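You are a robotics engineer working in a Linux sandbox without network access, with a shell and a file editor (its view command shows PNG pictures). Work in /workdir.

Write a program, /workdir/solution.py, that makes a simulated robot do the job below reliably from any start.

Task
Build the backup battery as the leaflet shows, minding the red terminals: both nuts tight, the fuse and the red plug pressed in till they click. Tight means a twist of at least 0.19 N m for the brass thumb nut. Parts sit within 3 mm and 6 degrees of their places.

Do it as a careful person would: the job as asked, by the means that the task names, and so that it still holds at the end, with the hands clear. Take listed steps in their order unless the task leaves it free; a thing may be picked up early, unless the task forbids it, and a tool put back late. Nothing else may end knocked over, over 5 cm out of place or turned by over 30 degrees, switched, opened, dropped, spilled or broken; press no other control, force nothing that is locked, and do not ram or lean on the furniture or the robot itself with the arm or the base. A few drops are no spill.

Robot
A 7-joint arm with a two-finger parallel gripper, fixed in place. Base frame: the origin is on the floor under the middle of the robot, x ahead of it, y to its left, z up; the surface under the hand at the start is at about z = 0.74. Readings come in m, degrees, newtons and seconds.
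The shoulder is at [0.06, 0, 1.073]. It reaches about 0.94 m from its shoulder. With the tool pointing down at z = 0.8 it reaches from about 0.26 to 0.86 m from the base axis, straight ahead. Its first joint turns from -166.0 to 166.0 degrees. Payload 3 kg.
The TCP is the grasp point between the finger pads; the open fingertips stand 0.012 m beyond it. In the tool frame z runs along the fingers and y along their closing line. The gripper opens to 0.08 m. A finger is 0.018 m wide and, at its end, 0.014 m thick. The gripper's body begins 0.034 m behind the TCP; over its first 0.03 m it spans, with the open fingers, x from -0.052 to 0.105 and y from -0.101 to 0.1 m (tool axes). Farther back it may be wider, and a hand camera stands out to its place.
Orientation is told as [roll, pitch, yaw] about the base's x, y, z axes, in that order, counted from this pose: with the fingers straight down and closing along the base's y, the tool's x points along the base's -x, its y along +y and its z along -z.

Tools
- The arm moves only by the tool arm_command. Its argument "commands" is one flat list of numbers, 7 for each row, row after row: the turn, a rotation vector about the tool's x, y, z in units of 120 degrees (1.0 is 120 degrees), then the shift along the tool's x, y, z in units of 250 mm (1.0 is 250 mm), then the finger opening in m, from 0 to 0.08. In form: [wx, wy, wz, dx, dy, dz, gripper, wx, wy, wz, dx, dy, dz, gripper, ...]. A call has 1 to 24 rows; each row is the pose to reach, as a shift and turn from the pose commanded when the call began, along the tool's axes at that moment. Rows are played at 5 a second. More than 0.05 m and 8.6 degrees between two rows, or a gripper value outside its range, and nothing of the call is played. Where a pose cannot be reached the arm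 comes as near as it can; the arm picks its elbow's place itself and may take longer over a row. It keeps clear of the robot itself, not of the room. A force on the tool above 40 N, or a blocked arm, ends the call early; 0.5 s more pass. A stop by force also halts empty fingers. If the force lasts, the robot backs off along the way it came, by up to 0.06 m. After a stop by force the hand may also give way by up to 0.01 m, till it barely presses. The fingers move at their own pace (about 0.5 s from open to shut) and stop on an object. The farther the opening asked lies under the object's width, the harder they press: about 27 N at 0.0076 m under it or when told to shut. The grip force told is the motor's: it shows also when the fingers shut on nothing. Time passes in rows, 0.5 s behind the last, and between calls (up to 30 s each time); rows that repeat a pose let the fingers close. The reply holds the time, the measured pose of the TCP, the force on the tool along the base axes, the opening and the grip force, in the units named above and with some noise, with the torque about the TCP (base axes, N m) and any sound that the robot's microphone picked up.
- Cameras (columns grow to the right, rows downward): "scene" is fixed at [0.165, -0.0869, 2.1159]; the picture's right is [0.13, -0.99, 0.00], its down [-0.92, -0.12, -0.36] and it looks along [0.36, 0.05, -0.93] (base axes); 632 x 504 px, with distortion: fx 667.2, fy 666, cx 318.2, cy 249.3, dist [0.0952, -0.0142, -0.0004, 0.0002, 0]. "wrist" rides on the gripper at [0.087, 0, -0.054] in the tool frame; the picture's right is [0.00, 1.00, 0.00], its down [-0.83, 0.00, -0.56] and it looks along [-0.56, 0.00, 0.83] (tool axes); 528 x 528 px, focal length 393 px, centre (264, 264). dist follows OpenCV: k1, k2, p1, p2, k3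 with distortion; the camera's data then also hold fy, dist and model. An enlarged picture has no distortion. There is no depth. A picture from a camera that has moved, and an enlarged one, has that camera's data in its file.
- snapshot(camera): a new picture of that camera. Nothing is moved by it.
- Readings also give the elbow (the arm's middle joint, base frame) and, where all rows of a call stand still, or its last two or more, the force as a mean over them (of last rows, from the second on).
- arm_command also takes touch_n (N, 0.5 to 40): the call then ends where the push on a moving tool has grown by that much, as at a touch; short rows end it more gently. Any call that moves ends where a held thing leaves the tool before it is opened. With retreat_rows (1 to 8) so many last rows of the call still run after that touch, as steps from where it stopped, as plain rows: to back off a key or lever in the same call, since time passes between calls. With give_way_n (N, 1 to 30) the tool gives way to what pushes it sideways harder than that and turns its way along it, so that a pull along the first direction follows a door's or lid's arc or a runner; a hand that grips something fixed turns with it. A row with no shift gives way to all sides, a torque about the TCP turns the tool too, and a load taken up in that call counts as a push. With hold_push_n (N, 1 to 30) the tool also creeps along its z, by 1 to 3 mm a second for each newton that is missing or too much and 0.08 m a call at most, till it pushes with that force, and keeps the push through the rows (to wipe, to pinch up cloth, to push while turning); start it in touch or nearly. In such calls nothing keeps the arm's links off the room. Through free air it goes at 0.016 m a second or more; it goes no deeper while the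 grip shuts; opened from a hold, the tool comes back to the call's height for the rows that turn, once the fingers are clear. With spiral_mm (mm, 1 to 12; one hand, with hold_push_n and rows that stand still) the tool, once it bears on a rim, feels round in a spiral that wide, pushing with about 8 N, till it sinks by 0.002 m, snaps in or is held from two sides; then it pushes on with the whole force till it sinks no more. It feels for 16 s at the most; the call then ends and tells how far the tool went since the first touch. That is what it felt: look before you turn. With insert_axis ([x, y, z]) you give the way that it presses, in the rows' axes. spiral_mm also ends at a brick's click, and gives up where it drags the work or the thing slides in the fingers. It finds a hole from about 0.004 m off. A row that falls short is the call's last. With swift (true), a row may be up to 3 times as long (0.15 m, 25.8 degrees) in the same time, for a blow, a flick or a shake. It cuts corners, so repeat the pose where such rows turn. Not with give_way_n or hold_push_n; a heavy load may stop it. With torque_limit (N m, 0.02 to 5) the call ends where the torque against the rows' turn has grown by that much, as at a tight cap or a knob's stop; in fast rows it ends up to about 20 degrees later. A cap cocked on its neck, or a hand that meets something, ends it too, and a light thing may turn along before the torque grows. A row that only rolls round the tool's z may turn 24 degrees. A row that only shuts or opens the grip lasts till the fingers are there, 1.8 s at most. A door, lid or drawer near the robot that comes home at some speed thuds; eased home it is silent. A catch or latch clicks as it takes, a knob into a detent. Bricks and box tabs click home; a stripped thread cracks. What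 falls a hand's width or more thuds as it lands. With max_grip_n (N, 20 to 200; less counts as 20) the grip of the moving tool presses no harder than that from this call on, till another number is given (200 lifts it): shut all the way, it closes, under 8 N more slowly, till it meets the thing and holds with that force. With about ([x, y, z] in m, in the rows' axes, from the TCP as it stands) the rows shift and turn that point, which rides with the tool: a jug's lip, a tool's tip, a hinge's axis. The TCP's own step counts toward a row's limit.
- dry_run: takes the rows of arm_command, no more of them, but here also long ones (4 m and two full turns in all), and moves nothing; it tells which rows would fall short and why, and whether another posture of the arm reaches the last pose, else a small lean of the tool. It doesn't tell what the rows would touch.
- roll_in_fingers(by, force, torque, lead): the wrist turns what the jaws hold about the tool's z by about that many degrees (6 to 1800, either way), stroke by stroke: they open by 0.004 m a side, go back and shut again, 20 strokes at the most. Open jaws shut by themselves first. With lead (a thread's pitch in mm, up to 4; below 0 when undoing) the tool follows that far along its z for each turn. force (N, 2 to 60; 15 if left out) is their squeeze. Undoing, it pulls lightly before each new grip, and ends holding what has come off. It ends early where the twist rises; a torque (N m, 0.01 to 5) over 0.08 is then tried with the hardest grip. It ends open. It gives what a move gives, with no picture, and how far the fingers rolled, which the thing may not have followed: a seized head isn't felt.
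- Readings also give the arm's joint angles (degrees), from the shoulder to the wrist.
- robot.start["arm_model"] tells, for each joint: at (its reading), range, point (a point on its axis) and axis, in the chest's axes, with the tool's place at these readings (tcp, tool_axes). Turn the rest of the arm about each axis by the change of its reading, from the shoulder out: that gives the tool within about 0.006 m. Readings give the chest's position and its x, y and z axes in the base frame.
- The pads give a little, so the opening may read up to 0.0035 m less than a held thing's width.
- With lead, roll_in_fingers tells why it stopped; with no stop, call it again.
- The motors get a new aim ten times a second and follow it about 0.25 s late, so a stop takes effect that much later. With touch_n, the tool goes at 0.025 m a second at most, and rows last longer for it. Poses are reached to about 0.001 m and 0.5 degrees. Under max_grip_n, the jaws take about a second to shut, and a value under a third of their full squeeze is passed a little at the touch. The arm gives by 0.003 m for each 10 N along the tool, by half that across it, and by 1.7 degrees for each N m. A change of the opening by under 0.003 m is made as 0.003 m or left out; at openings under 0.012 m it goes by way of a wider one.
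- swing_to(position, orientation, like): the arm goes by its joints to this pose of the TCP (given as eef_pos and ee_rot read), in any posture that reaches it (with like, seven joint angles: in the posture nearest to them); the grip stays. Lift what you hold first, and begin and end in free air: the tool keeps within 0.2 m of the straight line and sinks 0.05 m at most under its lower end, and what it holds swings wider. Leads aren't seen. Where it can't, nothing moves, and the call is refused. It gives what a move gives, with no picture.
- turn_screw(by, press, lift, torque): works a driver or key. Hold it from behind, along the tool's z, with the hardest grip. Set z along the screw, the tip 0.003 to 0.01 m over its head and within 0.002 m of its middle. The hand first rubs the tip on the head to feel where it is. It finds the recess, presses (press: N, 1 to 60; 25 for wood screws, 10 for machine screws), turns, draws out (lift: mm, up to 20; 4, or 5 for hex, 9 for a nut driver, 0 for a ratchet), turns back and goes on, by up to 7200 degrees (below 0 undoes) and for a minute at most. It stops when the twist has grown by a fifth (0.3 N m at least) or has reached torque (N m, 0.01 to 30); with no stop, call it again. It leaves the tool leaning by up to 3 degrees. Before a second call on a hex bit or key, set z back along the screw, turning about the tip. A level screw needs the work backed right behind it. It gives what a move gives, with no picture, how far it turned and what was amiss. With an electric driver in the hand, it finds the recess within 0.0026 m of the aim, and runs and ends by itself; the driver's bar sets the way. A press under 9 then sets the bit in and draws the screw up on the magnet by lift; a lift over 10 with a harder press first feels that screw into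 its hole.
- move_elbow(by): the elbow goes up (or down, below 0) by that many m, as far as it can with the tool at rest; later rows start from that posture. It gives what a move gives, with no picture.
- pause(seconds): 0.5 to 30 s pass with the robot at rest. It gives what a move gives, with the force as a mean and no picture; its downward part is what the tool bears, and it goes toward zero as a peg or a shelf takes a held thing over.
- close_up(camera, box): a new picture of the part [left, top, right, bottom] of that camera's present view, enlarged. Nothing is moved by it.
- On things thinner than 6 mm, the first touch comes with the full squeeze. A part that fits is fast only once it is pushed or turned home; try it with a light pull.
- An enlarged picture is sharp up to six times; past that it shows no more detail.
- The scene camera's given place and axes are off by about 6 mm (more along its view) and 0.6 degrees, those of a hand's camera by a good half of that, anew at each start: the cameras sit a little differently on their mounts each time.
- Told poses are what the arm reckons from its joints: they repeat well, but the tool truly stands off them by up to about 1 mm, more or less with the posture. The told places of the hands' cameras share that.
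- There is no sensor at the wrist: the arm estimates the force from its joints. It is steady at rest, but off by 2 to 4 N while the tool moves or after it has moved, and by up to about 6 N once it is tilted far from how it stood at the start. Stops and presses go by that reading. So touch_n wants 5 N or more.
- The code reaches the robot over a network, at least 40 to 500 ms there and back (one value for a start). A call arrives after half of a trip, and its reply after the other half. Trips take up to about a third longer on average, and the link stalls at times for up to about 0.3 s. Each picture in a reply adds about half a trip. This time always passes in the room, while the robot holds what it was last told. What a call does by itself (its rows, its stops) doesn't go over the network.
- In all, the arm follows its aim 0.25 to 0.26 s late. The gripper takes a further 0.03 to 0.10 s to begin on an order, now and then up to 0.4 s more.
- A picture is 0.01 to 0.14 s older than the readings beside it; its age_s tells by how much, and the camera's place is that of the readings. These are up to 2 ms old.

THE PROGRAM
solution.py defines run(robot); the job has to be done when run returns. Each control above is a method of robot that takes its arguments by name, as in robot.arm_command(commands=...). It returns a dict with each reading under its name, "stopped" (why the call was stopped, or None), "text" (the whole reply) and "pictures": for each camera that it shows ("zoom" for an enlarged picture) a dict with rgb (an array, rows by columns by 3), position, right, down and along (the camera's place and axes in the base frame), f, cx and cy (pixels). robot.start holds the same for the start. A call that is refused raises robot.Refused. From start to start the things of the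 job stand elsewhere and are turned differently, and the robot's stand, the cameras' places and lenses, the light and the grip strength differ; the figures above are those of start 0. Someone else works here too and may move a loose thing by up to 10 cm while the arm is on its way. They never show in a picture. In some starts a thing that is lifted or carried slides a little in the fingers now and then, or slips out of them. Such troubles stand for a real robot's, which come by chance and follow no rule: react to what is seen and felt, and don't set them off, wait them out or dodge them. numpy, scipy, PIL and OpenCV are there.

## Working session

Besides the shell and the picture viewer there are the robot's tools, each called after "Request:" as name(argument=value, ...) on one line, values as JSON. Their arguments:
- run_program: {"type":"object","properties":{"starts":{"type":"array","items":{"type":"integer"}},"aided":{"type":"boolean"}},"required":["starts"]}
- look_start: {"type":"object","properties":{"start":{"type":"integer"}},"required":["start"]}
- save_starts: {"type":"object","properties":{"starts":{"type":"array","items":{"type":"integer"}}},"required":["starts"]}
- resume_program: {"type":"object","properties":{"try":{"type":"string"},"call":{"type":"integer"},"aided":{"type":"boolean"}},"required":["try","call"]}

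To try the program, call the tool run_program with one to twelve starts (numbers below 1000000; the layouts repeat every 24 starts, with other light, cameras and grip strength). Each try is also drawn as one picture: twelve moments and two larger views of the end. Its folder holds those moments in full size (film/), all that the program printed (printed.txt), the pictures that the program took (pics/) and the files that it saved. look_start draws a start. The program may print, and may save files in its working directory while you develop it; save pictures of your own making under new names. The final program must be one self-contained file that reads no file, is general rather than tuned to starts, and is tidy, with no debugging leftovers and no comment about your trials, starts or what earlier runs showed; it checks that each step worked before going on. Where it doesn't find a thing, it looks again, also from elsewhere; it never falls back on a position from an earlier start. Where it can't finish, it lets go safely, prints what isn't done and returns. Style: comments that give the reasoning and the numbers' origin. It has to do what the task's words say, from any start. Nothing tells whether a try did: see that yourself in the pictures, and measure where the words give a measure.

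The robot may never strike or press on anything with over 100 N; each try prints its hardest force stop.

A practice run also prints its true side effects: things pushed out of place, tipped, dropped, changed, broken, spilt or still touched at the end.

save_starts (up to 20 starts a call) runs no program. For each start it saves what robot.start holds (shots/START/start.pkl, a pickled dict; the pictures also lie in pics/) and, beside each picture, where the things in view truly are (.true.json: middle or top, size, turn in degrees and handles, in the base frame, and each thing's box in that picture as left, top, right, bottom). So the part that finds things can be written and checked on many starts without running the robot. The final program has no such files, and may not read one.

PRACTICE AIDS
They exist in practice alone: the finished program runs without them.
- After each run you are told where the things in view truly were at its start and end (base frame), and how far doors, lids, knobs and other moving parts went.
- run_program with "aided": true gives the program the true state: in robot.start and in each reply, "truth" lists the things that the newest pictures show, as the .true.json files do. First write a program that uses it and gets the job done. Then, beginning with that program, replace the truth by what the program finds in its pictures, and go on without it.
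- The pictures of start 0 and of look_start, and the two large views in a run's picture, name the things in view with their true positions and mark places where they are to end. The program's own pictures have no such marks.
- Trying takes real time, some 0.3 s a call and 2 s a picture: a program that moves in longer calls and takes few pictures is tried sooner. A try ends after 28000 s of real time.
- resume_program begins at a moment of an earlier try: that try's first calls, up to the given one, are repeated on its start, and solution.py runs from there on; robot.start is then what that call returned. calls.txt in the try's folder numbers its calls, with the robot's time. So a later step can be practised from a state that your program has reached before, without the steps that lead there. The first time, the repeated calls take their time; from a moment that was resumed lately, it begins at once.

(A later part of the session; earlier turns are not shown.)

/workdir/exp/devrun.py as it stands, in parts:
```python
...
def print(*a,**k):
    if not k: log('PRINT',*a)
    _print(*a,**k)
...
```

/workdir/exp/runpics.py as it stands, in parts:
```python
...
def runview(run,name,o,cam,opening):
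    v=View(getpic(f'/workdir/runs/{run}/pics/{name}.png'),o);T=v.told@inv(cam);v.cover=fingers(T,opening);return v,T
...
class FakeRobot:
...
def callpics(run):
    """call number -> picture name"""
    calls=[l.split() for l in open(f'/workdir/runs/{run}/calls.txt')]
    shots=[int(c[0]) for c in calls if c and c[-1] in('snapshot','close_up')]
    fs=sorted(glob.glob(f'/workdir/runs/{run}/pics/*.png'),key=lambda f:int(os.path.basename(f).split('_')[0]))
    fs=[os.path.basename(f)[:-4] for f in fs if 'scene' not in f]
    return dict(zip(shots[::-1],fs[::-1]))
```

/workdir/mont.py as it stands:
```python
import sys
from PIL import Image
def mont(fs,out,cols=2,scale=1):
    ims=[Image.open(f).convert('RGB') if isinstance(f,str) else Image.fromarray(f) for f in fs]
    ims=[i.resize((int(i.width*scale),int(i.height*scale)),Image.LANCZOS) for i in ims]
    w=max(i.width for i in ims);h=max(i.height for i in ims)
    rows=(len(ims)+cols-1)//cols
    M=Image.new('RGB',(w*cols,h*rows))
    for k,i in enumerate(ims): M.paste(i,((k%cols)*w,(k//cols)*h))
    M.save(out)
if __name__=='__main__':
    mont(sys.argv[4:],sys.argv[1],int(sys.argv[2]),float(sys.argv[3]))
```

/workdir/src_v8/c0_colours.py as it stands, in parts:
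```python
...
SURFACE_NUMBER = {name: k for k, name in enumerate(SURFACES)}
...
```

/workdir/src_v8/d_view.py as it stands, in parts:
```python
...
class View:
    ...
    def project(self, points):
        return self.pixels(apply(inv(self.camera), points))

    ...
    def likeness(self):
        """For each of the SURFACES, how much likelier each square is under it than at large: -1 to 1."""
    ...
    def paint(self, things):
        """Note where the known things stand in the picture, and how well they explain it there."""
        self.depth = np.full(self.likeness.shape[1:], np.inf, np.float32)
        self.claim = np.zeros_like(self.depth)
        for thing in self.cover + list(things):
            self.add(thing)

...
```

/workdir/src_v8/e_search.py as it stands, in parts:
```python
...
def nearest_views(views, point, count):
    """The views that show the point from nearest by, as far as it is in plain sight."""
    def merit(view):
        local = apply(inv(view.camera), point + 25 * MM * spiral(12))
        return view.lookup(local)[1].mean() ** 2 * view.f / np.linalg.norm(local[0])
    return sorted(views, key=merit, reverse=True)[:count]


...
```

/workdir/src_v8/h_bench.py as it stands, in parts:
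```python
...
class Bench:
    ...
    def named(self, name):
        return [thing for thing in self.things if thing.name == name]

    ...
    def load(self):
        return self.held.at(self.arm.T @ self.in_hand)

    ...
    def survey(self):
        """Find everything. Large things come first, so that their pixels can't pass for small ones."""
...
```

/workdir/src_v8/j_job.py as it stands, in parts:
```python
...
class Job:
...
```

```bash
cd /workdir && cat exp/hooks.py exp/full.py exp/devrun.py exp/runpics.py exp/m.py; ls runs | tail -20; ls runs/035_start104 | head -30
```

```text
@after(Planner,'plan')
def _(s,parts,seat):
    t=time.time();r=yield
    if not r: log('plan',seat.label,'NONE %.1fs'%(time.time()-t));return
    part,g,st=r
    A=part.T@g.poses[0];B=st.T@g.poses[0]
    log('plan',seat.label,'at',part.middle,'w',g.widths[0]*1e3,'tcp',g.poses[0][:3,3]*1e3,'lean %.0f>%.0f'%(angle_between(A[:3,2],-UP),angle_between(B[:3,2],-UP)),'seat' if st.seat else 'slot' if st.in_holder else f'table {st.T[:3,3]} tilt {angle_between(st.T[:3,2],UP):.0f}>{angle_between(st.rest.T[:3,2],UP):.0f}','cost %.1f'%g.costs[0],'%.1fs'%(time.time()-t))
@after(Planner,'replan')
def _(s,seat,regrip):
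    st=yield
    log('replan',regrip,None if not st else 'seat' if st.seat else f'table {st.T[:3,3]}')
LAST={}
@after(Bench,'locate')
def _(s,*a,**k):
    LAST['locate']=yield
_adjust=adjust
def adjust(*a,**k):
    LAST['adjust']=r=_adjust(*a,**k)
    if a[0][0].name=='nut' and a[4][2]==.01 and a[4][0]==.5: log('   nut %.2f'%r,(inv(J[0].bench.built[0].T)@a[0][0].T)[:3,3]*1e3-(0,0,LID_Z))
    return r
@after(Bench,'sight_holder')
def _(s,views):
    h=s.named('holder')[0];old=h.T;e=yield
    log('  holder %.2f'%e,six(inv(old)@h.T));save(views,[h]+views[0].cover[2:],s.things,'hold')
@after(Bench,'shows')
def _(s,*a):
    LAST['shows']=yield
@after(Bench,'look')
def _(s,*a,**k):
    LAST['views']=yield
@after(Bench,'inspect')
def _(s,part):
    old=part.T;yield
    log('  inspect',np.array(LAST['locate']),six(inv(old)@part.T),'lift %.1f tilt %.0f'%(part.lift*1e3,angle_between(part.T[:3,2],UP)));save(part.views,[part],s.things,'insp')
@after(Bench,'sight_load')
def _(s,views):
    old=s.in_hand;yield
    log('  load %.2f'%s.load_edges,six(inv(old)@s.in_hand),'g',s.arm.opening,s.arm.state['grip_force'])
    if len(views)==1: save(views,[s.load()],s.things,'load')
@after(Bench,'sight_battery')
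def _(s,views,closely=()):
    old=s.built[0].T;e=yield
    log('  battery %.2f'%e,six(inv(old)@s.built[0].T));save(views,s.built+views[0].cover[2:],s.things,'bat')
@after(Bench,'recover')
def _(s,thing):
    old=thing.middle;log('  recover',thing.name,old,'shows',LAST.get('shows'))
    if 'views' in LAST: save(LAST['views'],[t for t in s.things if t.name!='leaflet'],s.things,'lost')
    yield
    log('  found',thing.middle,np.array(LAST['locate']),'lift %.1f tilt %.0f'%(thing.lift*1e3,angle_between(thing.T[:3,2],UP)))
    if thing.views: save(thing.views,[thing],s.things,'found')
@after(Job,'sits')
def _(s,part,seat,stop=0):
    r=yield
    if not r or part in s.bench.things: log('  sits' if r else '  SITS NOT',six(inv(seat_pose(seat,s.bench.built))@nearest_twin(part.name,part.T,seat_pose(seat,s.bench.built))))
@after(Job,'verify')
def _(s,part,seat,stop=0):
    r=yield
    log('VERIFY',seat.label,r,'%.2f'%LAST['adjust'],'%.2f'%LAST['shows'][0]);save(LAST['views'],[part],s.bench.things,'ver')
@after(Job,'slide')
def _(s,g,way):
    A=s.bench.built[0].T@g.poses[0];log('SLIDE',way*1e3,'tcp',g.poses[0][:3,3]*1e3,'lean %.0f'%angle_between(A[:3,2],-UP));yield
    log('  slid',s.slid*1e3)
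@after(Job,'place')
def _(s,seat):
    checkpoint(s,str(s.done));yield
@after(Arm,'roll')
def _(s,angles,jaws=None,**o):
    r=yield
    if o: log('   tight?',not r,s.state['torque'][2],s.state['wrist_force'])
@after(Bench,'survey')
def _(b):
    yield
    log('mount',six(b.optics.mount),'grip',b.arm.state['grip_force'])
    for t in b.things: log('   ',versus(t,[]))
@after(Job,'shove')
def _(s,part,g,way):
    A=part.T@g.poses[0];old=part.middle;log('SHOVE',part.name,old,way*1e3,'lean %.0f'%angle_between(A[:3,2],-UP));yield
    log('  shoved',(part.middle-old)*1e3)
@after(Bench,'review')
def _(s,point):
    log('REVIEW',point);yield
_run=run
_Job=Job
def Job(robot):
    J[0]=_Job(robot if isinstance(robot,Counting) else Counting(robot));return J[0]
def run(robot):
    try: _run(robot)
    except Exception: log(traceback.format_exc());_print('CRASH',traceback.format_exc()[-300:])
    log('END real',round(time.time()-T0),'cpu',round(time.process_time()),'rss',__import__('resource').getrusage(0).ru_maxrss//1024)
import os,pickle,time,sys,traceback,copy
exec(open('/workdir/exp/dev.py').read())
np.set_printoptions(precision=2,suppress=True,linewidth=170)
START=os.getcwd().split('start')[-1]
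LOG=open('log.txt','w');T0=time.time();J=[None];NV=[0]
def log(*a): print(f'[{J[0].arm.robot.n if J[0] else 0:4d} {J[0].arm.state["t"] if J[0] else 0:6.1f}]',*a,file=LOG,flush=True)
_print=print
def print(*a,**k):
    if not k: log('PRINT',*a)
    _print(*a,**k)
class Counting:
    def __init__(s,r,start=None,n=0): s.r=r;s.start=start or r.start;s.n=n;s.Refused=r.Refused;s.truth=s.start.get('truth')
    def __getattr__(s,k):
        def f(**a):
            try: r=getattr(s.r,k)(**a)
            except s.Refused as e: log('   REFUSED',k,str(e)[:200],a if k=='swing_to' else '',J[0].arm.q,J[0].arm.T[:3,3]);raise
            s.n+=1
            if r.get('truth'): s.truth=r['truth']
            extra=[l for l in r['text'].split('\n') if l.split(':')[0] not in KNOWN] if k not in('snapshot','close_up') else []
            if r.get('stopped') or extra: log('   !',k,str(r.get('stopped'))[:110],'F',r.get('wrist_force'),'g',r.get('opening'),r.get('heard'),[e for e in extra if not e.startswith('stopped')])
            return r
        return f
KNOWN={'t','eef_pos','ee_rot','wrist_force','mean force','torque','opening','grip_force','joint angles','elbow','chest position','chest axes',"joints allow a turn about the tool's z of",'truth','stops so far'}
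def six(D): return f'{D[:3,3]*1e3}mm {np.degrees(rotvec_of(D[:3,:3]))}deg'
def after(cls,name):
    def deco(f):
        old=getattr(cls,name)
        def new(self,*a,**k):
            pre=f(self,*a,**k)
            if pre is not None: next(pre)
            r=old(self,*a,**k)
            if pre is not None:
                try: pre.send(r)
                except StopIteration: pass
            return r
        setattr(cls,name,new)
    return deco
def save(views,things,others,tag):
    NV[0]+=1;n=f'v{J[0].arm.robot.n:04d}_{tag}'
    cv2.imwrite(n+'.jpg',np.hstack([draw(v,things,others) for v in views[:2]])[...,::-1])
def pic(v): return dict(rgb=v.rgb,position=v.told[:3,3],right=v.told[:3,0],down=v.told[:3,1],along=v.told[:3,2],f=v.f,cx=v.middle[0],cy=v.middle[1])
def checkpoint(job,tag):
    b=job.bench
    pickle.dump(dict(n=job.arm.robot.n,start=job.arm.robot.start,mount=b.optics.mount,white=b.optics.white,margin=b.margin,
      things=[(t.name,t.T,t.shape.size,[(pic(v),[c.T for c in v.cover[:2]]) for v in t.views[:3]] if t not in b.built else []) for t in b.things],built=[b.things.index(t) for t in b.built if t in b.things],asked=job.arm.asked,aim=job.arm.aim),open(f'cp_{tag}.pkl','wb'))
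    log('checkpoint',tag,'real',round(time.time()-T0))
def restore(robot,path):
    c=pickle.load(open(path,'rb'));job=Job(Counting(robot,c['start'],c['n']));b=job.bench;J[0]=job
    b.optics.mount,b.optics.white,b.margin=c['mount'],c['white'],c['margin']
    for name,T,size,views in c['things']:
        b.things.append(Thing(name,SHAPES.get(name) or Shape([block("table",0,29,size[0]/MM,60,0,305)]),T))
        b.things[-1].views=[View(p,b.optics,[Thing('finger',FINGER,T) for T in cov]) for p,cov in views]
    b.built=[b.things[k] for k in c['built']];job.arm.asked=c['asked']
    if robot.start is not c['start']: job.arm.call('pause',c['aim'],seconds=.5)
    return job
import json
from PIL import Image
def getpic(path):
    p=json.load(open(path.replace('.png','.json')));p['rgb']=np.array(Image.open(path).convert('RGB'));return p
def run_state(run,cp):
    c=pickle.load(open(f'/workdir/runs/{run}/cp_{cp}.pkl','rb'))
    o=Optics();o.mount,o.white=c['mount'],c['white']
    things=[Thing(n,SHAPES.get(n) or Shape([block("table",0,29,s[0]/MM,60,0,305)]),T) for n,T,s,v in c['things']]
    st=c['start'];T0=pose(Rotation.from_euler("xyz",st["ee_rot"],degrees=True).as_matrix()@DOWN,st["eef_pos"])
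    cam=inv(T0)@View(st['pictures']['wrist'],o).told
    return c,o,things,cam
def runview(run,name,o,cam,opening):
    v=View(getpic(f'/workdir/runs/{run}/pics/{name}.png'),o);T=v.told@inv(cam);v.cover=fingers(T,opening);return v,T
def six(D): return f'{D[:3,3]*1e3}mm {np.degrees(rotvec_of(D[:3,:3]))}deg'
class FakeRobot:
    Refused=RuntimeError
    def __init__(s,start): s.start=start
def offline_job(run,cp):
    c,o,things,cam=run_state(run,cp)
    job=Job(FakeRobot(c['start']));b=job.bench;b.optics.mount,b.optics.white,b.margin=o.mount,o.white,c['margin']
    b.things=things;b.built=[things[k] for k in c['built']]
    return job
def callpics(run):
    """call number -> picture name"""
    calls=[l.split() for l in open(f'/workdir/runs/{run}/calls.txt')]
    shots=[int(c[0]) for c in calls if c and c[-1] in('snapshot','close_up')]
    fs=sorted(glob.glob(f'/workdir/runs/{run}/pics/*.png'),key=lambda f:int(os.path.basename(f).split('_')[0]))
    fs=[os.path.basename(f)[:-4] for f in fs if 'scene' not in f]
    return dict(zip(shots[::-1],fs[::-1]))
import sys,cv2,numpy as np,glob
run=sys.argv[1];ims=[]
for n in sys.argv[2:]:
    f=sorted(glob.glob(f'/workdir/runs/{run}/v*{n}*.jpg'))[0] if '/' not in n else f'/workdir/runs/{run}/{n}'
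    im=cv2.imread(f);h=400;im=cv2.resize(im,(im.shape[1]*h//im.shape[0],h),interpolation=cv2.INTER_AREA)
    for k in range(0,im.shape[1]-100,h if im.shape[1]%h==0 else 10**6):
        t=cv2.resize(im[:,k:k+h] if im.shape[1]%h==0 else im,(h,h)).copy();cv2.putText(t,f.split('/')[-1][:-4],(4,16),0,.55,(0,0,255),2);ims.append(t)
while len(ims)%3 and len(ims)>3: ims.append(np.zeros_like(ims[0]))
cv2.imwrite('/workdir/tmp/m.png',np.vstack([np.hstack(ims[k:k+3]) for k in range(0,len(ims),3)]))
032_start32
032_start33
033_start49
033_start51
033_start52
033_start55
033_start58
033_start59
034_start73
034_start75
034_start76
034_start80
034_start82
034_start83
035_start101
035_start102
035_start103
035_start104
035_start107
035_start99
calls.txt
cp_0.pkl
cp_1.pkl
cp_10.pkl
cp_11.pkl
cp_12.pkl
cp_13.pkl
cp_2.pkl
cp_3.pkl
cp_4.pkl
cp_5.pkl
cp_6.pkl
cp_7.pkl
cp_8.pkl
cp_9.pkl
film
film.png
log.txt
pics
printed.txt
solution.py
v0050_insp.jpg
v0060_load.jpg
v0065_bat.jpg
v0068_bat.jpg
v0082_bat.jpg
v0082_ver.jpg
v0088_insp.jpg
v0098_load.jpg
v0102_bat.jpg
```

```bash
cd /workdir && cat src/d_view.py
```

```text
# ---------------------------------------------------------------- pictures

class Optics:
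    """What all pictures of the hand camera share."""

    def __init__(self):
        self.mount = np.eye(4)  # the camera's true pose in the axes of its told one
        self.white = None  # the colour of the table top


class View:
    """One picture of the hand camera. cover is what rode with the hand: the fingers and their load."""

    CELL = 2  # colours are judged on squares of this many pixels

    def __init__(self, picture, optics, cover=()):
        self.rgb, self.optics, self.cover = picture["rgb"], optics, list(cover)
        self.size = np.array(self.rgb.shape[1::-1])
        axes = np.array([picture["right"], picture["down"], picture["along"]], float).T
        self.told = pose(Rotation.from_matrix(axes).as_matrix(), picture["position"])
        self.f, self.middle = float(picture["f"]), np.array([picture["cx"], picture["cy"]], float)
        self.depth = self.claim = None

    @property
    def camera(self):
        return self.told @ self.optics.mount

    @property
    def eye(self):
        return self.camera[:3, 3]

    def pixels(self, local):
        """Points in the camera's axes -> pixels; a pixel's middle is at its number + 0.5."""
        return local[..., :2] / np.maximum(local[..., 2:], 1e-3) * self.f + self.middle

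    def project(self, points):
        return self.pixels(apply(inv(self.camera), points))

    def rays(self, uv):
        """Rays through pixels, in the base frame, scaled to unit depth."""
        xy = (np.asarray(uv, float) - self.middle) / self.f
        return np.concatenate([xy, np.ones_like(xy[..., :1])], -1) @ self.camera[:3, :3].T

    def inside(self, uv, border=0.0):
        return ((uv >= border) & (uv < self.size - border)).all(-1)

    @cached_property
    def likeness(self):
        """For each of the SURFACES, how much likelier each square is under it than at large: -1 to 1."""
        colours = cv2.resize(self.rgb.astype(np.float32), tuple(self.size // self.CELL), interpolation=cv2.INTER_AREA)
        q = np.log(colours / self.optics.white + 0.05)
        x = np.stack([q[..., 0] - q[..., 1], q[..., 2] - q[..., 1], q.max(-1)], -1)
        densities = []
        for _, middle, spread, (uv, ul, vl) in SURFACES.values():
            root = np.linalg.cholesky(np.outer(spread, spread) * [[1, uv, ul], [uv, 1, vl], [ul, vl, 1]])
            densities.append((1 + (((x - middle) @ inv(root).T) ** 2).sum(-1) / 3) ** -3 / np.prod(np.diag(root)))
        mixture = np.tensordot([s[0] for s in SURFACES.values()], densities, 1)
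        likeness = (np.clip(np.log(densities / mixture), -2, 2) / 2).astype(np.float32)
        glare = (colours[..., 0] > 245) & (colours[..., 1] > 215)  # any glossy face may mirror a lamp
        for name in GLOSSY:
            likeness[SURFACE_NUMBER[name], glare] = 0.4
        return likeness

    def paint(self, things):
        """Note where the known things stand in the picture, and how well they explain it there."""
        self.depth = np.full(self.likeness.shape[1:], np.inf, np.float32)
        self.claim = np.zeros_like(self.depth)
        for thing in self.cover + list(things):
            self.add(thing)

    def add(self, thing):
        eye = apply(inv(thing.T), self.eye)
        for solid in thing.shape.solids:
            uv = self.project(apply(thing.T, solid.corners)) / self.CELL
            (u0, v0), (u1, v1) = np.clip([uv.min(0), uv.max(0) + 1], 0, self.depth.shape[::-1]).astype(int)
            if u1 > u0 and v1 > v0:
                grid = (np.stack(np.meshgrid(np.arange(u0, u1), np.arange(v0, v1)), -1) + 0.5) * self.CELL
                toward = self.rays(grid) @ (thing.T[:3, :3] @ solid.normals.T) + 1e-12
                t = (solid.offsets - solid.normals @ eye) / toward
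                enter, leave = np.where(toward < 0, t, 0).max(-1), np.where(toward > 0, t, np.inf).min(-1)
                area = np.s_[v0:v1, u0:u1]
                front = (enter < leave) & (enter < self.depth[area])
                self.depth[area][front] = enter[front]
                self.claim[area][front] = self.likeness[SURFACE_NUMBER[solid.colour]][area][front].clip(0)

    def lookup(self, local):
        """For points in the camera's axes: their squares' numbers, and which are in plain sight."""
        uv = self.pixels(local) / self.CELL
        rows, columns = self.depth.shape
        u, v = uv[..., 0], uv[..., 1]
        inside = (u >= 0) & (u < columns) & (v >= 0) & (v < rows)
        square = np.where(inside, v.astype(int) * columns + u.astype(int), 0)
        return square, inside & (local[..., 2] < self.depth.ravel()[square] + 3 * MM)

    @cached_property
    def smooth(self):
        # The root evens out the contrast between dark and bright parts.
        return cv2.GaussianBlur(np.sqrt((self.rgb.astype(np.float32) + 4) / 255), (0, 0), 0.8)

    def steps(self, uv, normal, reach, count=4):
        """The strongest colour steps on short lines through uv: their offsets (px) and strengths."""
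        offsets = np.arange(-reach - 2, reach + 3.0)
        line = uv[:, None] + offsets[:, None] * normal[:, None] - 0.5
        profile = 0
        for aside in (-2, 0, 2):
            at = (line + aside * normal[:, None, ::-1] * (1, -1)).astype(np.float32)
            profile = profile + cv2.remap(self.smooth, at[..., 0], at[..., 1], cv2.INTER_LINEAR,
                                          borderMode=cv2.BORDER_REPLICATE) / 3
        slope = np.linalg.norm(profile[:, 2:] - profile[:, :-2], axis=2)
        before, here, after = slope[:, :-2], slope[:, 1:-1], slope[:, 2:]
        peak = np.where((here > before) & (here >= after), here, 0)
        place = offsets[2:-2] + 0.5 * (before - after) / np.minimum(before - 2 * here + after, -1e-6)
        best = np.argsort(-peak, axis=1)[:, :count]
        return np.take_along_axis(place, best, 1), np.take_along_axis(peak, best, 1)


# ---------------------------------------------------------------- fitting edges

def hidden(points, eye, others):
    """Which points lie behind one of the other things."""
    result = np.zeros(len(points), bool)
    rays, distance = unit(points - eye), np.linalg.norm(points - eye, axis=1)
    for other in others:
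        near = (np.linalg.norm(np.cross(rays, other.middle - eye), axis=1) < other.shape.radius) & ~result
        if near.any():
            depth = other.shape.cast(apply(inv(other.T), eye), rays[near] @ other.T[:3, :3])[0]
            result[near] = depth < distance[near] - MM
    return result


class Outline:
    """The edges of a thing that one view should show, and the steps found within reach (m) of them."""

    FAINT = 0.02  # a step this small is about three times the pictures' grain

    def __init__(self, thing, view, reach, others, count=400):
        shape, T, self.view = thing.shape, thing.T, view
        self.scale = np.linalg.norm(thing.middle - view.eye) / view.f  # m per pixel
        self.points = np.zeros((0, 3))
        if not view.inside(view.project(thing.middle), -shape.radius / self.scale):
            return
        edge, share = shape.visible_edges(apply(inv(T), view.eye), max(3 * self.scale, 20 * shape.radius / count))
        world = apply(T, shape.edge_points(edge, share))
        keep = view.inside(view.project(world), 4)
        keep[keep] = ~hidden(world[keep], view.eye, view.cover + [o for o in others if o is not thing])
        if keep.sum() < 5:
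            return
        self.edge, self.share = edge[keep], share[keep]
        self.points, self.uv = shape.edge_points(self.edge, self.share), view.project(world[keep])
        along = unit(shape.ends[self.edge, 1] - shape.ends[self.edge, 0])
        self.normal = unit(view.project(apply(T, self.points + along * 0.1 * MM)) - self.uv)[:, ::-1] * (1, -1)
        self.found, strength = view.steps(self.uv, self.normal, int(np.clip(reach / self.scale, 3, 60)))
        strength = np.where(strength > 0.15 * strength[:, :1], strength, 0)
        self.strength = strength ** 2 / (strength ** 2 + (2 * self.FAINT) ** 2) * (strength > self.FAINT)
        self.strength *= self.colouring(thing)

    def colouring(self, thing):
        """How well the colours beside each step suit its edge, 0.2 to 1: where the thing lies they
        should be its own, but for glare, and beyond its outline they should be others."""
        view, shape = self.view, thing.shape
        expected, beside = [], []
        for aside in (-2.5, 2.5):
            rays = view.rays(self.uv + aside * self.normal) @ thing.T[:3, :3]
            depth, solid, _ = shape.cast(apply(inv(thing.T), view.eye), rays)
            expected.append(np.where(np.isfinite(depth), shape.layers[solid], -1)[:, None])
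            at = self.uv[:, None] + (self.found[..., None] + aside) * self.normal[:, None]
            beside.append(np.clip(at // view.CELL, 0, view.size // view.CELL - 1).astype(int).T[::-1])
        fits = []
        for own, other, (v, u) in zip(expected, expected[::-1], beside):
            fits.append(np.where(own >= 0, np.clip(0.85 + 0.5 * view.likeness[own, v.T, u.T], 0.45, 1),
                                 np.clip(1.2 - 0.75 * view.likeness[other, v.T, u.T], 0.45, 1)))
        return np.where(self.edge[:, None] < shape.n_solid_edges, fits[0] * fits[1], np.maximum(*fits))

    def moved(self, local):
        """How far (m) the edges have gone along their lines, with the thing at local in the camera's axes."""
        return ((self.view.pixels(apply(local, self.points)) - self.uv) * self.normal).sum(1) * self.scale

    def match(self, moved, spread):
        """The way (m) from each edge to its likeliest step, and the belief in that."""
        spread = max(spread, 0.7 * self.scale)
        way = self.found * self.scale - moved[:, None]
        belief = self.strength / (1 + (way / spread) ** 2 / 2) ** 2
        best = belief.argmax(1)[:, None]
        return np.take_along_axis(way, best, 1)[:, 0], np.take_along_axis(belief, best, 1)[:, 0]


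# How far a fit may plausibly move a thing: turns (degrees), then shifts (mm).
ANYHOW = (15, 15, 15, 10, 10, 10)
ON_TABLE = (0.01, 0.01, 15, 10, 10, 0.01)
MOUNT_SLACK = (0.5, 0.5, 0.5, 4, 4, 4)  # as the camera's data are said to be off


def adjust(things, views, others, spreads, slack, axes=np.eye(3), calibrate=False):
    """Move the things as one piece till their edges lie on those in the views, from coarse spreads (mm)
    to fine; slack counts along the axes. With calibrate each moves by itself, and the camera's mount is
    fitted too. Returns the share of the edges that were found."""
    optics = views[0].optics
    pivots = [pose(axes, thing.middle) for thing in (things if calibrate else things[:1])]
    pieces = [k * calibrate for k in range(len(things))]
    slack = np.reshape([MOUNT_SLACK if calibrate else (1e-6,) * 6] + [slack] * len(pivots), (-1, 2, 3))
    stiffness = (slack * [[np.pi / 180], [MM]]).ravel() ** -2.0
    x, mount = np.zeros(len(stiffness)), optics.mount
    rests = [inv(pivots[k]) @ thing.T for k, thing in zip(pieces, things)]
    probes = [nudge(e) for e in np.eye(6) * 1e-5]
    for spread in np.array(spreads) * MM:
        terms = []
        for (k, thing, rest), view in itertools.product(zip(pieces, things, rests), views):
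            outline = Outline(thing, view, 3 * spread, others)
            if len(outline.points):
                C, A = inv(view.camera), thing.T @ inv(rest)
                J = [outline.moved(inv(p) @ C @ thing.T) for p in probes]
                J += [outline.moved(C @ A @ p @ rest) for p in probes]
                # Neighbouring edge points err alike, so one view counts as 30 points at most.
                weight = min(1, 30 / len(outline.points)) / ((0.2 * MM) ** 2 + (0.6 * outline.scale) ** 2)
                terms.append((thing, outline, np.array(J).T / 1e-5, np.r_[0:6, 6 * k + 6:6 * k + 12], weight))
        for _ in range(4):
            H, b, beliefs = np.diag(stiffness), -stiffness * x, [np.zeros(10)]
            for thing, outline, J, columns, weight in terms:
                way, belief = outline.match(outline.moved(inv(outline.view.camera) @ thing.T), spread)
                H[np.ix_(columns, columns)] += weight * J.T @ (J * belief[:, None])
                b[columns] += weight * J.T @ (belief * way)
                beliefs.append(belief)
            x += np.linalg.solve(H, b)
            optics.mount = mount @ nudge(x[:6]) if calibrate else mount
            for k, thing, rest in zip(pieces, things, rests):
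                thing.T = pivots[k] @ nudge(x[6 * k + 6:6 * k + 12]) @ rest
    return float(np.concatenate(beliefs).mean())
```

```bash
cd /workdir && grep -v "SITS NOT" runs/035_start104/log.txt | cut -c1-200 | sed -n 1,30p; echo ...; grep -v "SITS NOT" runs/035_start104/log.txt | cut -c1-220 | tail -32; sed -n 120,132p runs/035_start104/calls.txt | cut -c1-200
```

```text
[  45   51.8] mount [-0.68 -3.69  3.29]mm [ 0.08 -0.06  0.15]deg grip 0.0
[  45   51.8]     leaflet [0.6  0.88 0.86] yaw   -39 tilt   30 lift -29.5
[  45   51.8]     frame   [0.53 0.56 0.82] yaw    38 tilt    0 lift -0.0
[  45   51.8]     cell    [0.55 0.37 0.79] yaw   125 tilt    0 lift -0.0
[  45   51.8]     cell    [0.27 0.57 0.79] yaw   142 tilt    0 lift -0.0
[  45   51.8]     cell    [0.45 0.32 0.79] yaw   145 tilt    0 lift -0.0
[  45   51.8]     cell    [0.19 0.59 0.79] yaw    57 tilt    0 lift -0.0
[  45   51.8]     divider [0.35 0.67 0.8 ] yaw   -74 tilt    0 lift  6.0
[  45   51.8]     divider [0.36 0.63 0.8 ] yaw   -74 tilt    0 lift  6.0
[  45   51.8]     divider [0.38 0.59 0.8 ] yaw   -74 tilt    0 lift  6.0
[  45   51.8]     rack    [0.36 0.63 0.76] yaw   -74 tilt    0 lift -0.0
[  45   51.8]     lid     [0.82 0.37 0.77] yaw  -157 tilt   26 lift -1.0
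[  45   51.8]     fuse    [0.59 0.81 0.78] yaw  -141 tilt  163 lift 19.8
[  45   51.8]     plug    [0.62 0.41 0.75] yaw  -164 tilt  108 lift -0.0
[  45   51.8]     link    [0.52 0.27 0.76] yaw   -56 tilt   10 lift -0.4
[  45   51.8]     link    [0.66 0.53 0.75] yaw    71 tilt    0 lift -0.0
[  45   51.8]     link    [0.66 0.13 0.75] yaw   135 tilt    0 lift -0.0
[  45   51.8]     stand   [0.77 0.36 0.76] yaw   -65 tilt    0 lift -0.0
[  45   51.8]     rail    [0.59 0.28 0.75] yaw  -122 tilt    0 lift -0.0
[  45   51.8]     holder  [0.7  0.24 0.75] yaw   -45 tilt    0 lift -0.0
[  45   51.8]     nut     [0.63 0.47 0.75] yaw   149 tilt    0 lift -0.0
[  45   51.8]     nut     [0.88 0.26 0.75] yaw   178 tilt    4 lift -1.0
[  45   51.8] checkpoint 0 real 117
[  45   51.8] plan cell 1 at [0.19 0.59 0.79] w 56.0 tcp [ 1.79  0.   81.52] lean 18>18 seat cost 0.2 1.0s
[  50   87.2]   inspect [0.82 0.59] [0.04 0.13 0.  ]mm [-0.   -0.   -0.09]deg lift -0.0 tilt 0
[  60   98.7]   load 0.74 [1.06 0.64 0.57]mm [ 0.25 -0.17 -0.03]deg g 0.0559 29.5
[  65  103.8]   load 0.82 [-0.75 -0.43 -0.59]mm [0.02 0.16 0.12]deg g 0.0559 28.5
[  65  103.8]   battery 0.56 [-0.36 -0.14  0.15]mm [0.   0.02 0.01]deg
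[  68  110.3]   load 0.76 [-0.21 -0.34 -0.11]mm [-0.08  0.41 -0.05]deg g 0.0559 29.5
[  68  110.3]   battery 0.65 [ 0.8  -0.07 -0.76]mm [ 0.02 -0.01  0.04]deg
...
[ 844 1259.9]   recover fuse [0.44 0.91 0.76] shows (np.float64(0.7966901022337334), np.float64(2.328191615766768))
[ 852 1286.2]   found [0.42 0.91 0.75] [0.83 0.43] lift 3.3 tilt 101
[ 852 1286.2] plan the fuse NONE 0.1s
[ 852 1286.2] PRINT the fuse: the hand has no room
[ 852 1286.2] plan the fuse NONE 0.3s
[ 852 1286.2]   recover fuse [0.42 0.91 0.75] shows (np.float64(0.7966901022337334), np.float64(2.328191615766768))
[ 859 1310.0]   found [0.58 0.79 0.75] [0.04 0.16] lift -1.0 tilt 77
[ 859 1310.0] plan the fuse NONE 0.1s
[ 859 1310.0] PRINT the fuse: the hand has no room
[ 859 1310.0] plan the fuse NONE 0.1s
[ 859 1310.0]   recover fuse [0.58 0.79 0.75] shows (np.float64(0.7966901022337334), np.float64(2.328191615766768))
[ 867 1335.7]   found [0.48 0.88 0.76] [0.69 0.24] lift 4.6 tilt 110
[ 867 1335.7] plan the fuse NONE 0.0s
[ 867 1335.7] PRINT the fuse: the hand has no room
[ 867 1335.7] plan the fuse NONE 0.0s
[ 867 1335.7]   recover fuse [0.48 0.88 0.76] shows (np.float64(0.7966901022337334), np.float64(2.328191615766768))
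[ 875 1361.4]   found [0.58 0.8  0.76] [0.5  0.17] lift -1.0 tilt 12
[ 875 1361.4] plan the fuse NONE 0.3s
[ 875 1361.4] PRINT the fuse: the hand has no room
[ 875 1361.4] plan the fuse NONE 0.2s
[ 875 1361.4]   recover fuse [0.58 0.8  0.76] shows (np.float64(0.7966901022337334), np.float64(2.328191615766768))
[ 883 1389.0]   found [0.43 0.91 0.75] [0.7  0.34] lift 2.7 tilt 95
[ 883 1389.0] plan the fuse NONE 0.1s
[ 883 1389.0] PRINT the fuse: the hand has no room
[ 883 1389.0] plan the fuse NONE 0.1s
[ 883 1389.0]   recover fuse [0.43 0.91 0.75] shows (np.float64(0.7966901022337334), np.float64(2.328191615766768))
[ 891 1415.4]   found [0.49 0.87 0.76] [0.89 0.22] lift 0.0 tilt 109
[ 891 1415.4] plan the fuse NONE 0.0s
[ 891 1415.4] PRINT the fuse: the hand has no room
[ 891 1415.4] PRINT Given up: the fuse isn't in its place.
[ 892 1436.2] PRINT Not done: the fuse, the plug.
[ 892 1436.2] END real 1676 cpu 431 rss 561
120 178.2 s close_up
121 180.9 s arm_command
122 181.8 s arm_command
123 181.9 s close_up
124 184.0 s arm_command
125 184.8 s arm_command
126 186.0 s arm_command
127 186.8 s arm_command
128 188.0 s arm_command
129 189.2 s arm_command
130 189.2 s close_up
131 191.3 s arm_command
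132 193.8 s swing_to
```

```bash
cd /workdir && cat exp/replay.py | head -60; cat exp/load.py; ls runs/035_start104/pics | head -30; grep -v "SITS NOT" runs/035_start104/log.txt | cut -c1-220 | sed -n '/^\[ 12[0-9]/,/^\[ 14[0-9]/p'
```

```text
exec(open('/workdir/exp/load.py').read());exec(open('/workdir/exp/runpics.py').read());exec(open('/workdir/exp/dev.py').read())
def replay(S):
    d=pickle.load(open(f'/workdir/tmp/sv_{S}.pkl','rb'));job=Job(FakeRobot(d['start']));b=job.bench
    rec=d['rec'];mk=lambda r:View(r['pic'],b.optics,fingers(r['T'],.08))
    b.sweep=lambda aside=0:[mk(r) for r in rec[:-5]]
    b.vantage=lambda *a,**k:None
    it=iter(rec[-5:]);b.look=lambda *a,**k:[mk(next(it))]
    b.scores={}
    old=b.seek
    def seek(th,views,rests):
        ol=b.locate;L=[]
        def loc(t,*a,**k):
            r=ol(t,*a,**k);L.append((round(float(r[0]),2),round(float(r[1]),2)));return r
        b.locate=loc;r=old(th,views,rests);b.locate=ol;b.scores[id(th)]=L
        if not r: print('   not found',th.name,L)
        b.keep=getattr(b,'keep',[])+[th];return r
    b.seek=seek
    b.survey();return job,d
def report(job,d,full=False):
    b=job.bench;truth=d['truth'];TRUE['divider rack']='rack';used=set()
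    for t in b.things:
        c=[(np.linalg.norm(t.middle-u['centre']),i) for i,u in enumerate(truth) if TRUE.get(u['name'])==t.name]
        if t.name=='leaflet': continue
        e,i=min(c) if c else (9,-1);used.add(i);u=truth[i]
        tilt=angle_between(t.T[:3,2],UP);dy=(heading(t.T[:3,0])-u["yaw"]+180)%360-180
        if t.name not in('frame','cell','lid'): dy=(dy+90)%180-90
        if t.name in('rail','plug'): dy=0
        L=b.scores.get(id(t),[])
        bad=(e>.004 and (i>=0 or t.name not in('rack','stand','rail','holder'))) or i>=0 and (abs(dy)>4 and t.name not in('nut','fuse')) or len(L)>1
        if bad or full: print('  ',versus(t,truth),L[:5])
    for i,u in enumerate(truth):
        if i not in used and u['name'] in TRUE: print('   MISSED',u['name'],u['centre'],u['yaw'],u['tilt'])
import glob,pickle,sys,os,time
sys.path.insert(0,'/workdir')
from mont import mont
def source(): return ''.join(open(f).read() for f in sorted(glob.glob('/workdir/src/*.py')))
for _f in sorted(glob.glob('/workdir/src/*.py')): exec(compile(open(_f).read(),_f,'exec'))
np.set_printoptions(precision=3,suppress=True,linewidth=160)
000_scene.json
000_scene.png
000_wrist.json
000_wrist.png
003_wrist.json
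003_wrist.png
007_wrist.json
007_wrist.png
010_wrist.json
010_wrist.png
014_wrist.json
014_wrist.png
017_wrist.json
017_wrist.png
021_wrist.json
021_wrist.png
024_wrist.json
024_wrist.png
028_wrist.json
028_wrist.png
031_wrist.json
031_wrist.png
035_wrist.json
035_wrist.png
039_wrist.json
039_wrist.png
043_wrist.json
043_wrist.png
046_wrist.json
046_wrist.png
[ 120  178.0]   inspect [0.79 0.59] [-0.25 -0.03 -0.  ]mm [-0.    0.   -0.11]deg lift -0.0 tilt 0
[ 127  186.0]    ! arm_command stopped in row 1: the force on the tool passed its limit at 68 N (the readings are from after the stop); the c F [-0.4, -0.9, 0.2] g 0.0559 None []
[ 128  186.8]    ! arm_command stopped in row 1: the held thing left the tool; the commanded pose is now the measured one F [-0.1, -0.5, -1.3] g 0.0559 None []
[ 130  189.2]   load 0.74 [-0.32  0.36 -7.11]mm [-0.    0.29  0.1 ]deg g 0.0559 28.7
[ 134  194.8]   load 0.75 [ 0.44 -0.26  0.  ]mm [ 0.03 -0.06 -0.05]deg g 0.0559 28.8
[ 134  194.8]   battery 0.48 [-0.4   0.45 -0.13]mm [0.02 0.18 0.01]deg
[ 137  201.2]   load 0.80 [0.09 0.31 0.28]mm [-0.02 -0.12 -0.01]deg g 0.0559 30.0
[ 137  201.2]   battery 0.64 [ 0.41 -0.37  0.2 ]mm [0.04 0.06 0.04]deg
[ 147  210.7]   battery 0.60 [-0.14  0.08 -0.87]mm [-0.05  0.11 -0.02]deg
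```

View /workdir/runs/035_start104/film.png

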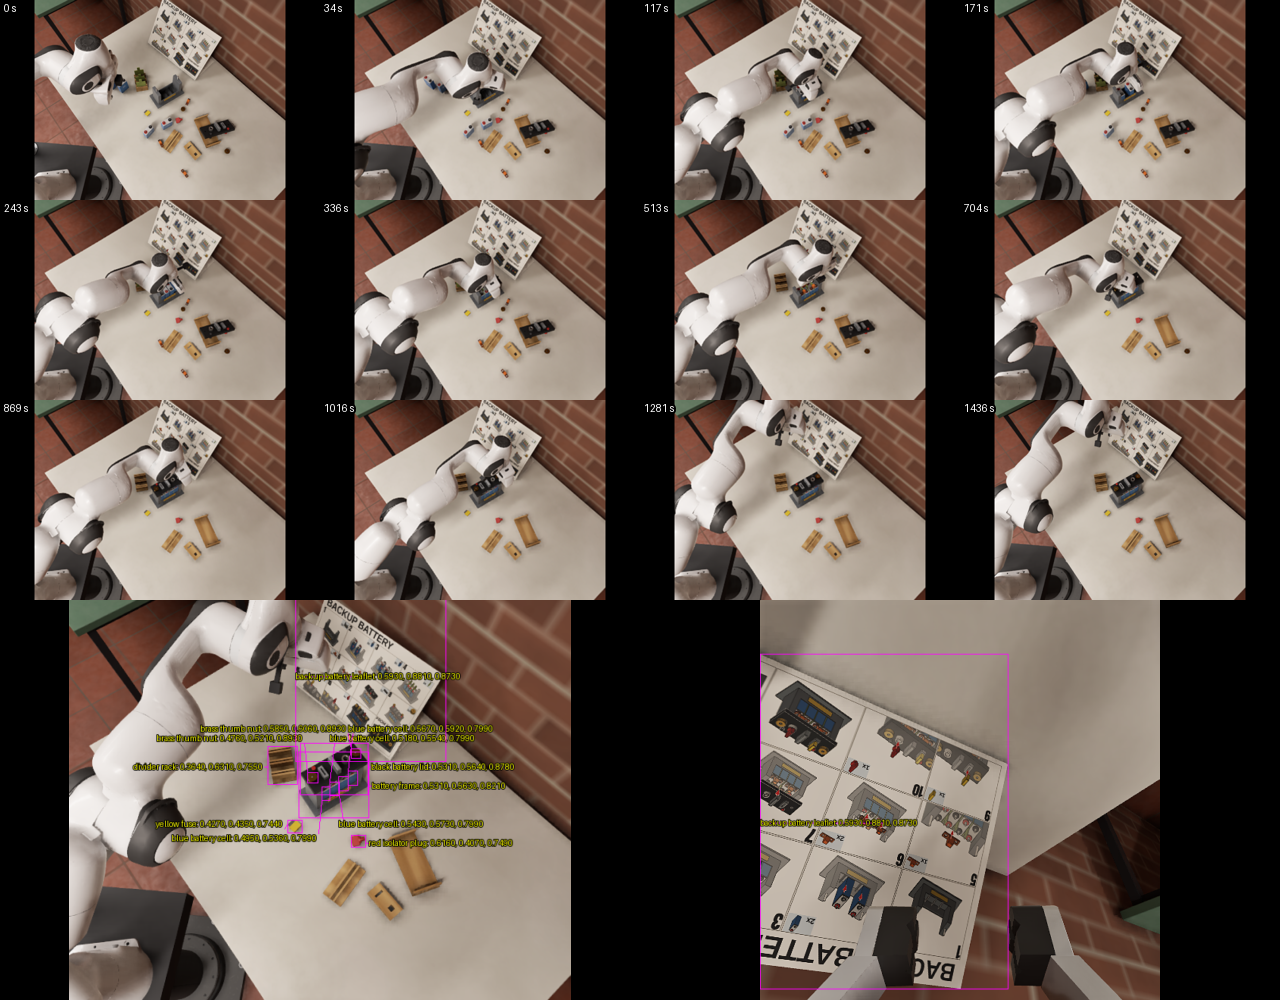

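```bash
cd /workdir && cat > exp/resurvey.py <<'EOF'
exec(open('/workdir/exp/load.py').read());exec(open('/workdir/exp/runpics.py').read());exec(open('/workdir/exp/dev.py').read())
def survey_views(run,b):
    c=pickle.load(open(f'/workdir/runs/{run}/cp_0.pkl','rb'));cp=callpics(run)
    names=[cp[k] for k in sorted(cp) if k<=c['n']]
    return [runview(run,n,b.optics,b.camera,.08)[0] for n in names]
def resurvey(run,verbose=True):
    c=pickle.load(open(f'/workdir/runs/{run}/cp_0.pkl','rb'))
    job=Job(FakeRobot(c['start']));b=job.bench;V=survey_views(run,b)
    b.sweep=lambda aside=0:V[:-5]
    b.circle=lambda *a,**k:V[-5:]
    old=b.seek;b.scores={}
    def seek(th,views,rests):
        ol=b.locate;L=[]
        def loc(t,vs,lead,*a,**k):
            r=ol(t,vs,lead,*a,**k);L.append((lead.round(3).tolist(),round(float(r[0]),2),round(float(r[1]),2)));return r
        b.locate=loc;r=old(th,views,rests);b.locate=ol;b.scores[id(th)]=L
        if verbose and (not r or len(L)>1): print('  ',run,th.name,r,L)
        b.keep=getattr(b,'keep',[])+[th];return r
    b.seek=seek;b.survey();return job,V
EOF
cat > tmp/a.py <<'EOF'
exec(open('/workdir/exp/resurvey.py').read())
job,V=resurvey('035_start104');b=job.bench
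p=np.array([.427,.435,.744])
b.paint(V,*b.named('fuse'))
ims=[]
for v in nearest_views(V,p,6):
    u=v.project(p).astype(int);print(u,np.linalg.norm(v.eye-p),v.rgb[u[1],u[0]],b.optics.white)
    x0,y0=np.clip(u-40,0,448)
    L=v.likeness[SURFACE_NUMBER['yellow']];L=cv2.resize(L,(528,528),interpolation=cv2.INTER_NEAREST)[y0:y0+80,x0:x0+80]
    ims.append(np.vstack([cv2.resize(v.rgb[y0:y0+80,x0:x0+80],(200,200),interpolation=cv2.INTER_NEAREST),cv2.resize(np.repeat(((L+1)*127).astype(np.uint8)[...,None],3,2),(200,200),interpolation=cv2.INTER_NEAREST)]))
cv2.imwrite('/workdir/tmp/m.png',np.hstack(ims)[...,::-1])
EOF
python3 tmp/a.py; cat src/c0_colours.py
```

```text
   035_start104 fuse True [([0.431, 0.435, 0.747], 0.35, 0.58), ([0.574, 0.793, 0.775], 0.62, 0.3), ([0.428, 0.915, 0.789], 0.84, 0.22), ([0.623, 0.472, 0.747], -0.02, 0.19), ([0.484, 0.871, 0.789], 0.83, 0.19), ([0.869, 0.263, 0.747], -0.6, 0.15), ([0.431, 0.435, 0.747], 0.35, 0.58), ([0.574, 0.793, 0.775], 0.73, 0.3), ([0.431, 0.435, 0.747], 0.35, 0.58), ([0.574, 0.793, 0.775], 0.71, 0.22), ([0.431, 0.435, 0.747], 0.35, 0.58), ([0.574, 0.793, 0.775], 0.91, 0.34), ([0.431, 0.435, 0.747], 0.35, 0.58), ([0.574, 0.793, 0.775], 0.73, 0.31)]
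   035_start104 stand True [([0.582, 0.288, 0.761], 0.24, 0.13), ([0.733, 0.405, 0.761], 0.94, 0.58)]
[62 91] 0.37427344773485643 [192 153  55] [184. 164. 146.]
[454 150] 0.3993704265316972 [219 186 111] [184. 164. 146.]
[109 235] 0.4243837845404996 [232 208 163] [184. 164. 146.]
[262  80] 0.45593598498970017 [220 175  50] [184. 164. 146.]
[467  41] 0.5010816167465898 [193 151  34] [184. 164. 146.]
[56 41] 0.5036626884593698 [197 159  42] [184. 164. 146.]

# ---------------------------------------------------------------- colours
# Each surface as a heavy-tailed cloud in (log red/green, log blue/green, log brightness), with the
# table top as white. Per surface: its share of a picture, then the cloud's middle, spreads and
# correlations, measured on pictures of the parts in light and shade.

SURFACES = {
    "table": (0.6, (0.00, 0.00, 0.04), (0.018, 0.020, 0.102), (-0.22, -0.31, 0.35)),
    "shadow": (0.12, (0.04, -0.04, -0.25), (0.026, 0.024, 0.139), (-0.36, -0.36, 0.16)),
    "floor": (0.05, (0.39, -0.13, -0.29), (0.076, 0.054, 0.199), (-0.83, -0.68, 0.72)),
    "wood": (0.06, (0.22, -0.39, -0.18), (0.066, 0.072, 0.330), (-0.74, -0.74, 0.51)),
    "grey": (0.04, (-0.01, 0.04, -0.75), (0.030, 0.031, 0.386), (-0.43, -0.37, 0.26)),
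    "black": (0.02, (0.06, 0.00, -1.46), (0.044, 0.037, 0.280), (-0.30, -0.49, 0.30)),
    "blue": (0.02, (-0.34, 0.33, -0.33), (0.115, 0.072, 0.237), (-0.91, -0.23, 0.17)),
    "green": (0.01, (-0.06, -0.63, -0.71), (0.049, 0.100, 0.302), (0.10, -0.33, 0.62)),
    "white": (0.005, (-0.01, 0.04, 0.03), (0.019, 0.018, 0.127), (-0.17, -0.45, 0.29)),
    "silver": (0.005, (-0.01, 0.04, -0.45), (0.023, 0.021, 0.306), (-0.30, -0.35, 0.36)),
    "steel": (0.005, (0.07, -0.02, -0.42), (0.057, 0.036, 0.305), (-0.69, -0.40, 0.50)),
    "red": (0.004, (1.01, -0.05, -0.08), (0.265, 0.050, 0.224), (-0.81, -0.51, 0.56)),
    "yellow": (0.004, (0.11, -1.00, 0.06), (0.038, 0.170, 0.150), (0.22, -0.58, -0.34)),
    "label": (0.002, (0.20, -0.86, -0.25), (0.070, 0.110, 0.330), (0.00, -0.70, -0.20)),
    "orange": (0.003, (0.59, -0.64, -0.04), (0.094, 0.167, 0.207), (-0.57, -0.62, -0.09)),
    "copper": (0.003, (0.56, -0.40, -0.59), (0.308, 0.219, 0.475), (-0.88, -0.36, 0.12)),
    "brass": (0.003, (0.35, -0.89, -0.52), (0.109, 0.129, 0.353), (-0.44, -0.77, 0.17)),
}
SURFACE_NUMBER = {name: k for k, name in enumerate(SURFACES)}
GLOSSY = ("steel", "orange", "copper", "brass")
MARKS = ("red", "label")  # all that tells one end of a cell, the lid or the frame from the other
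```

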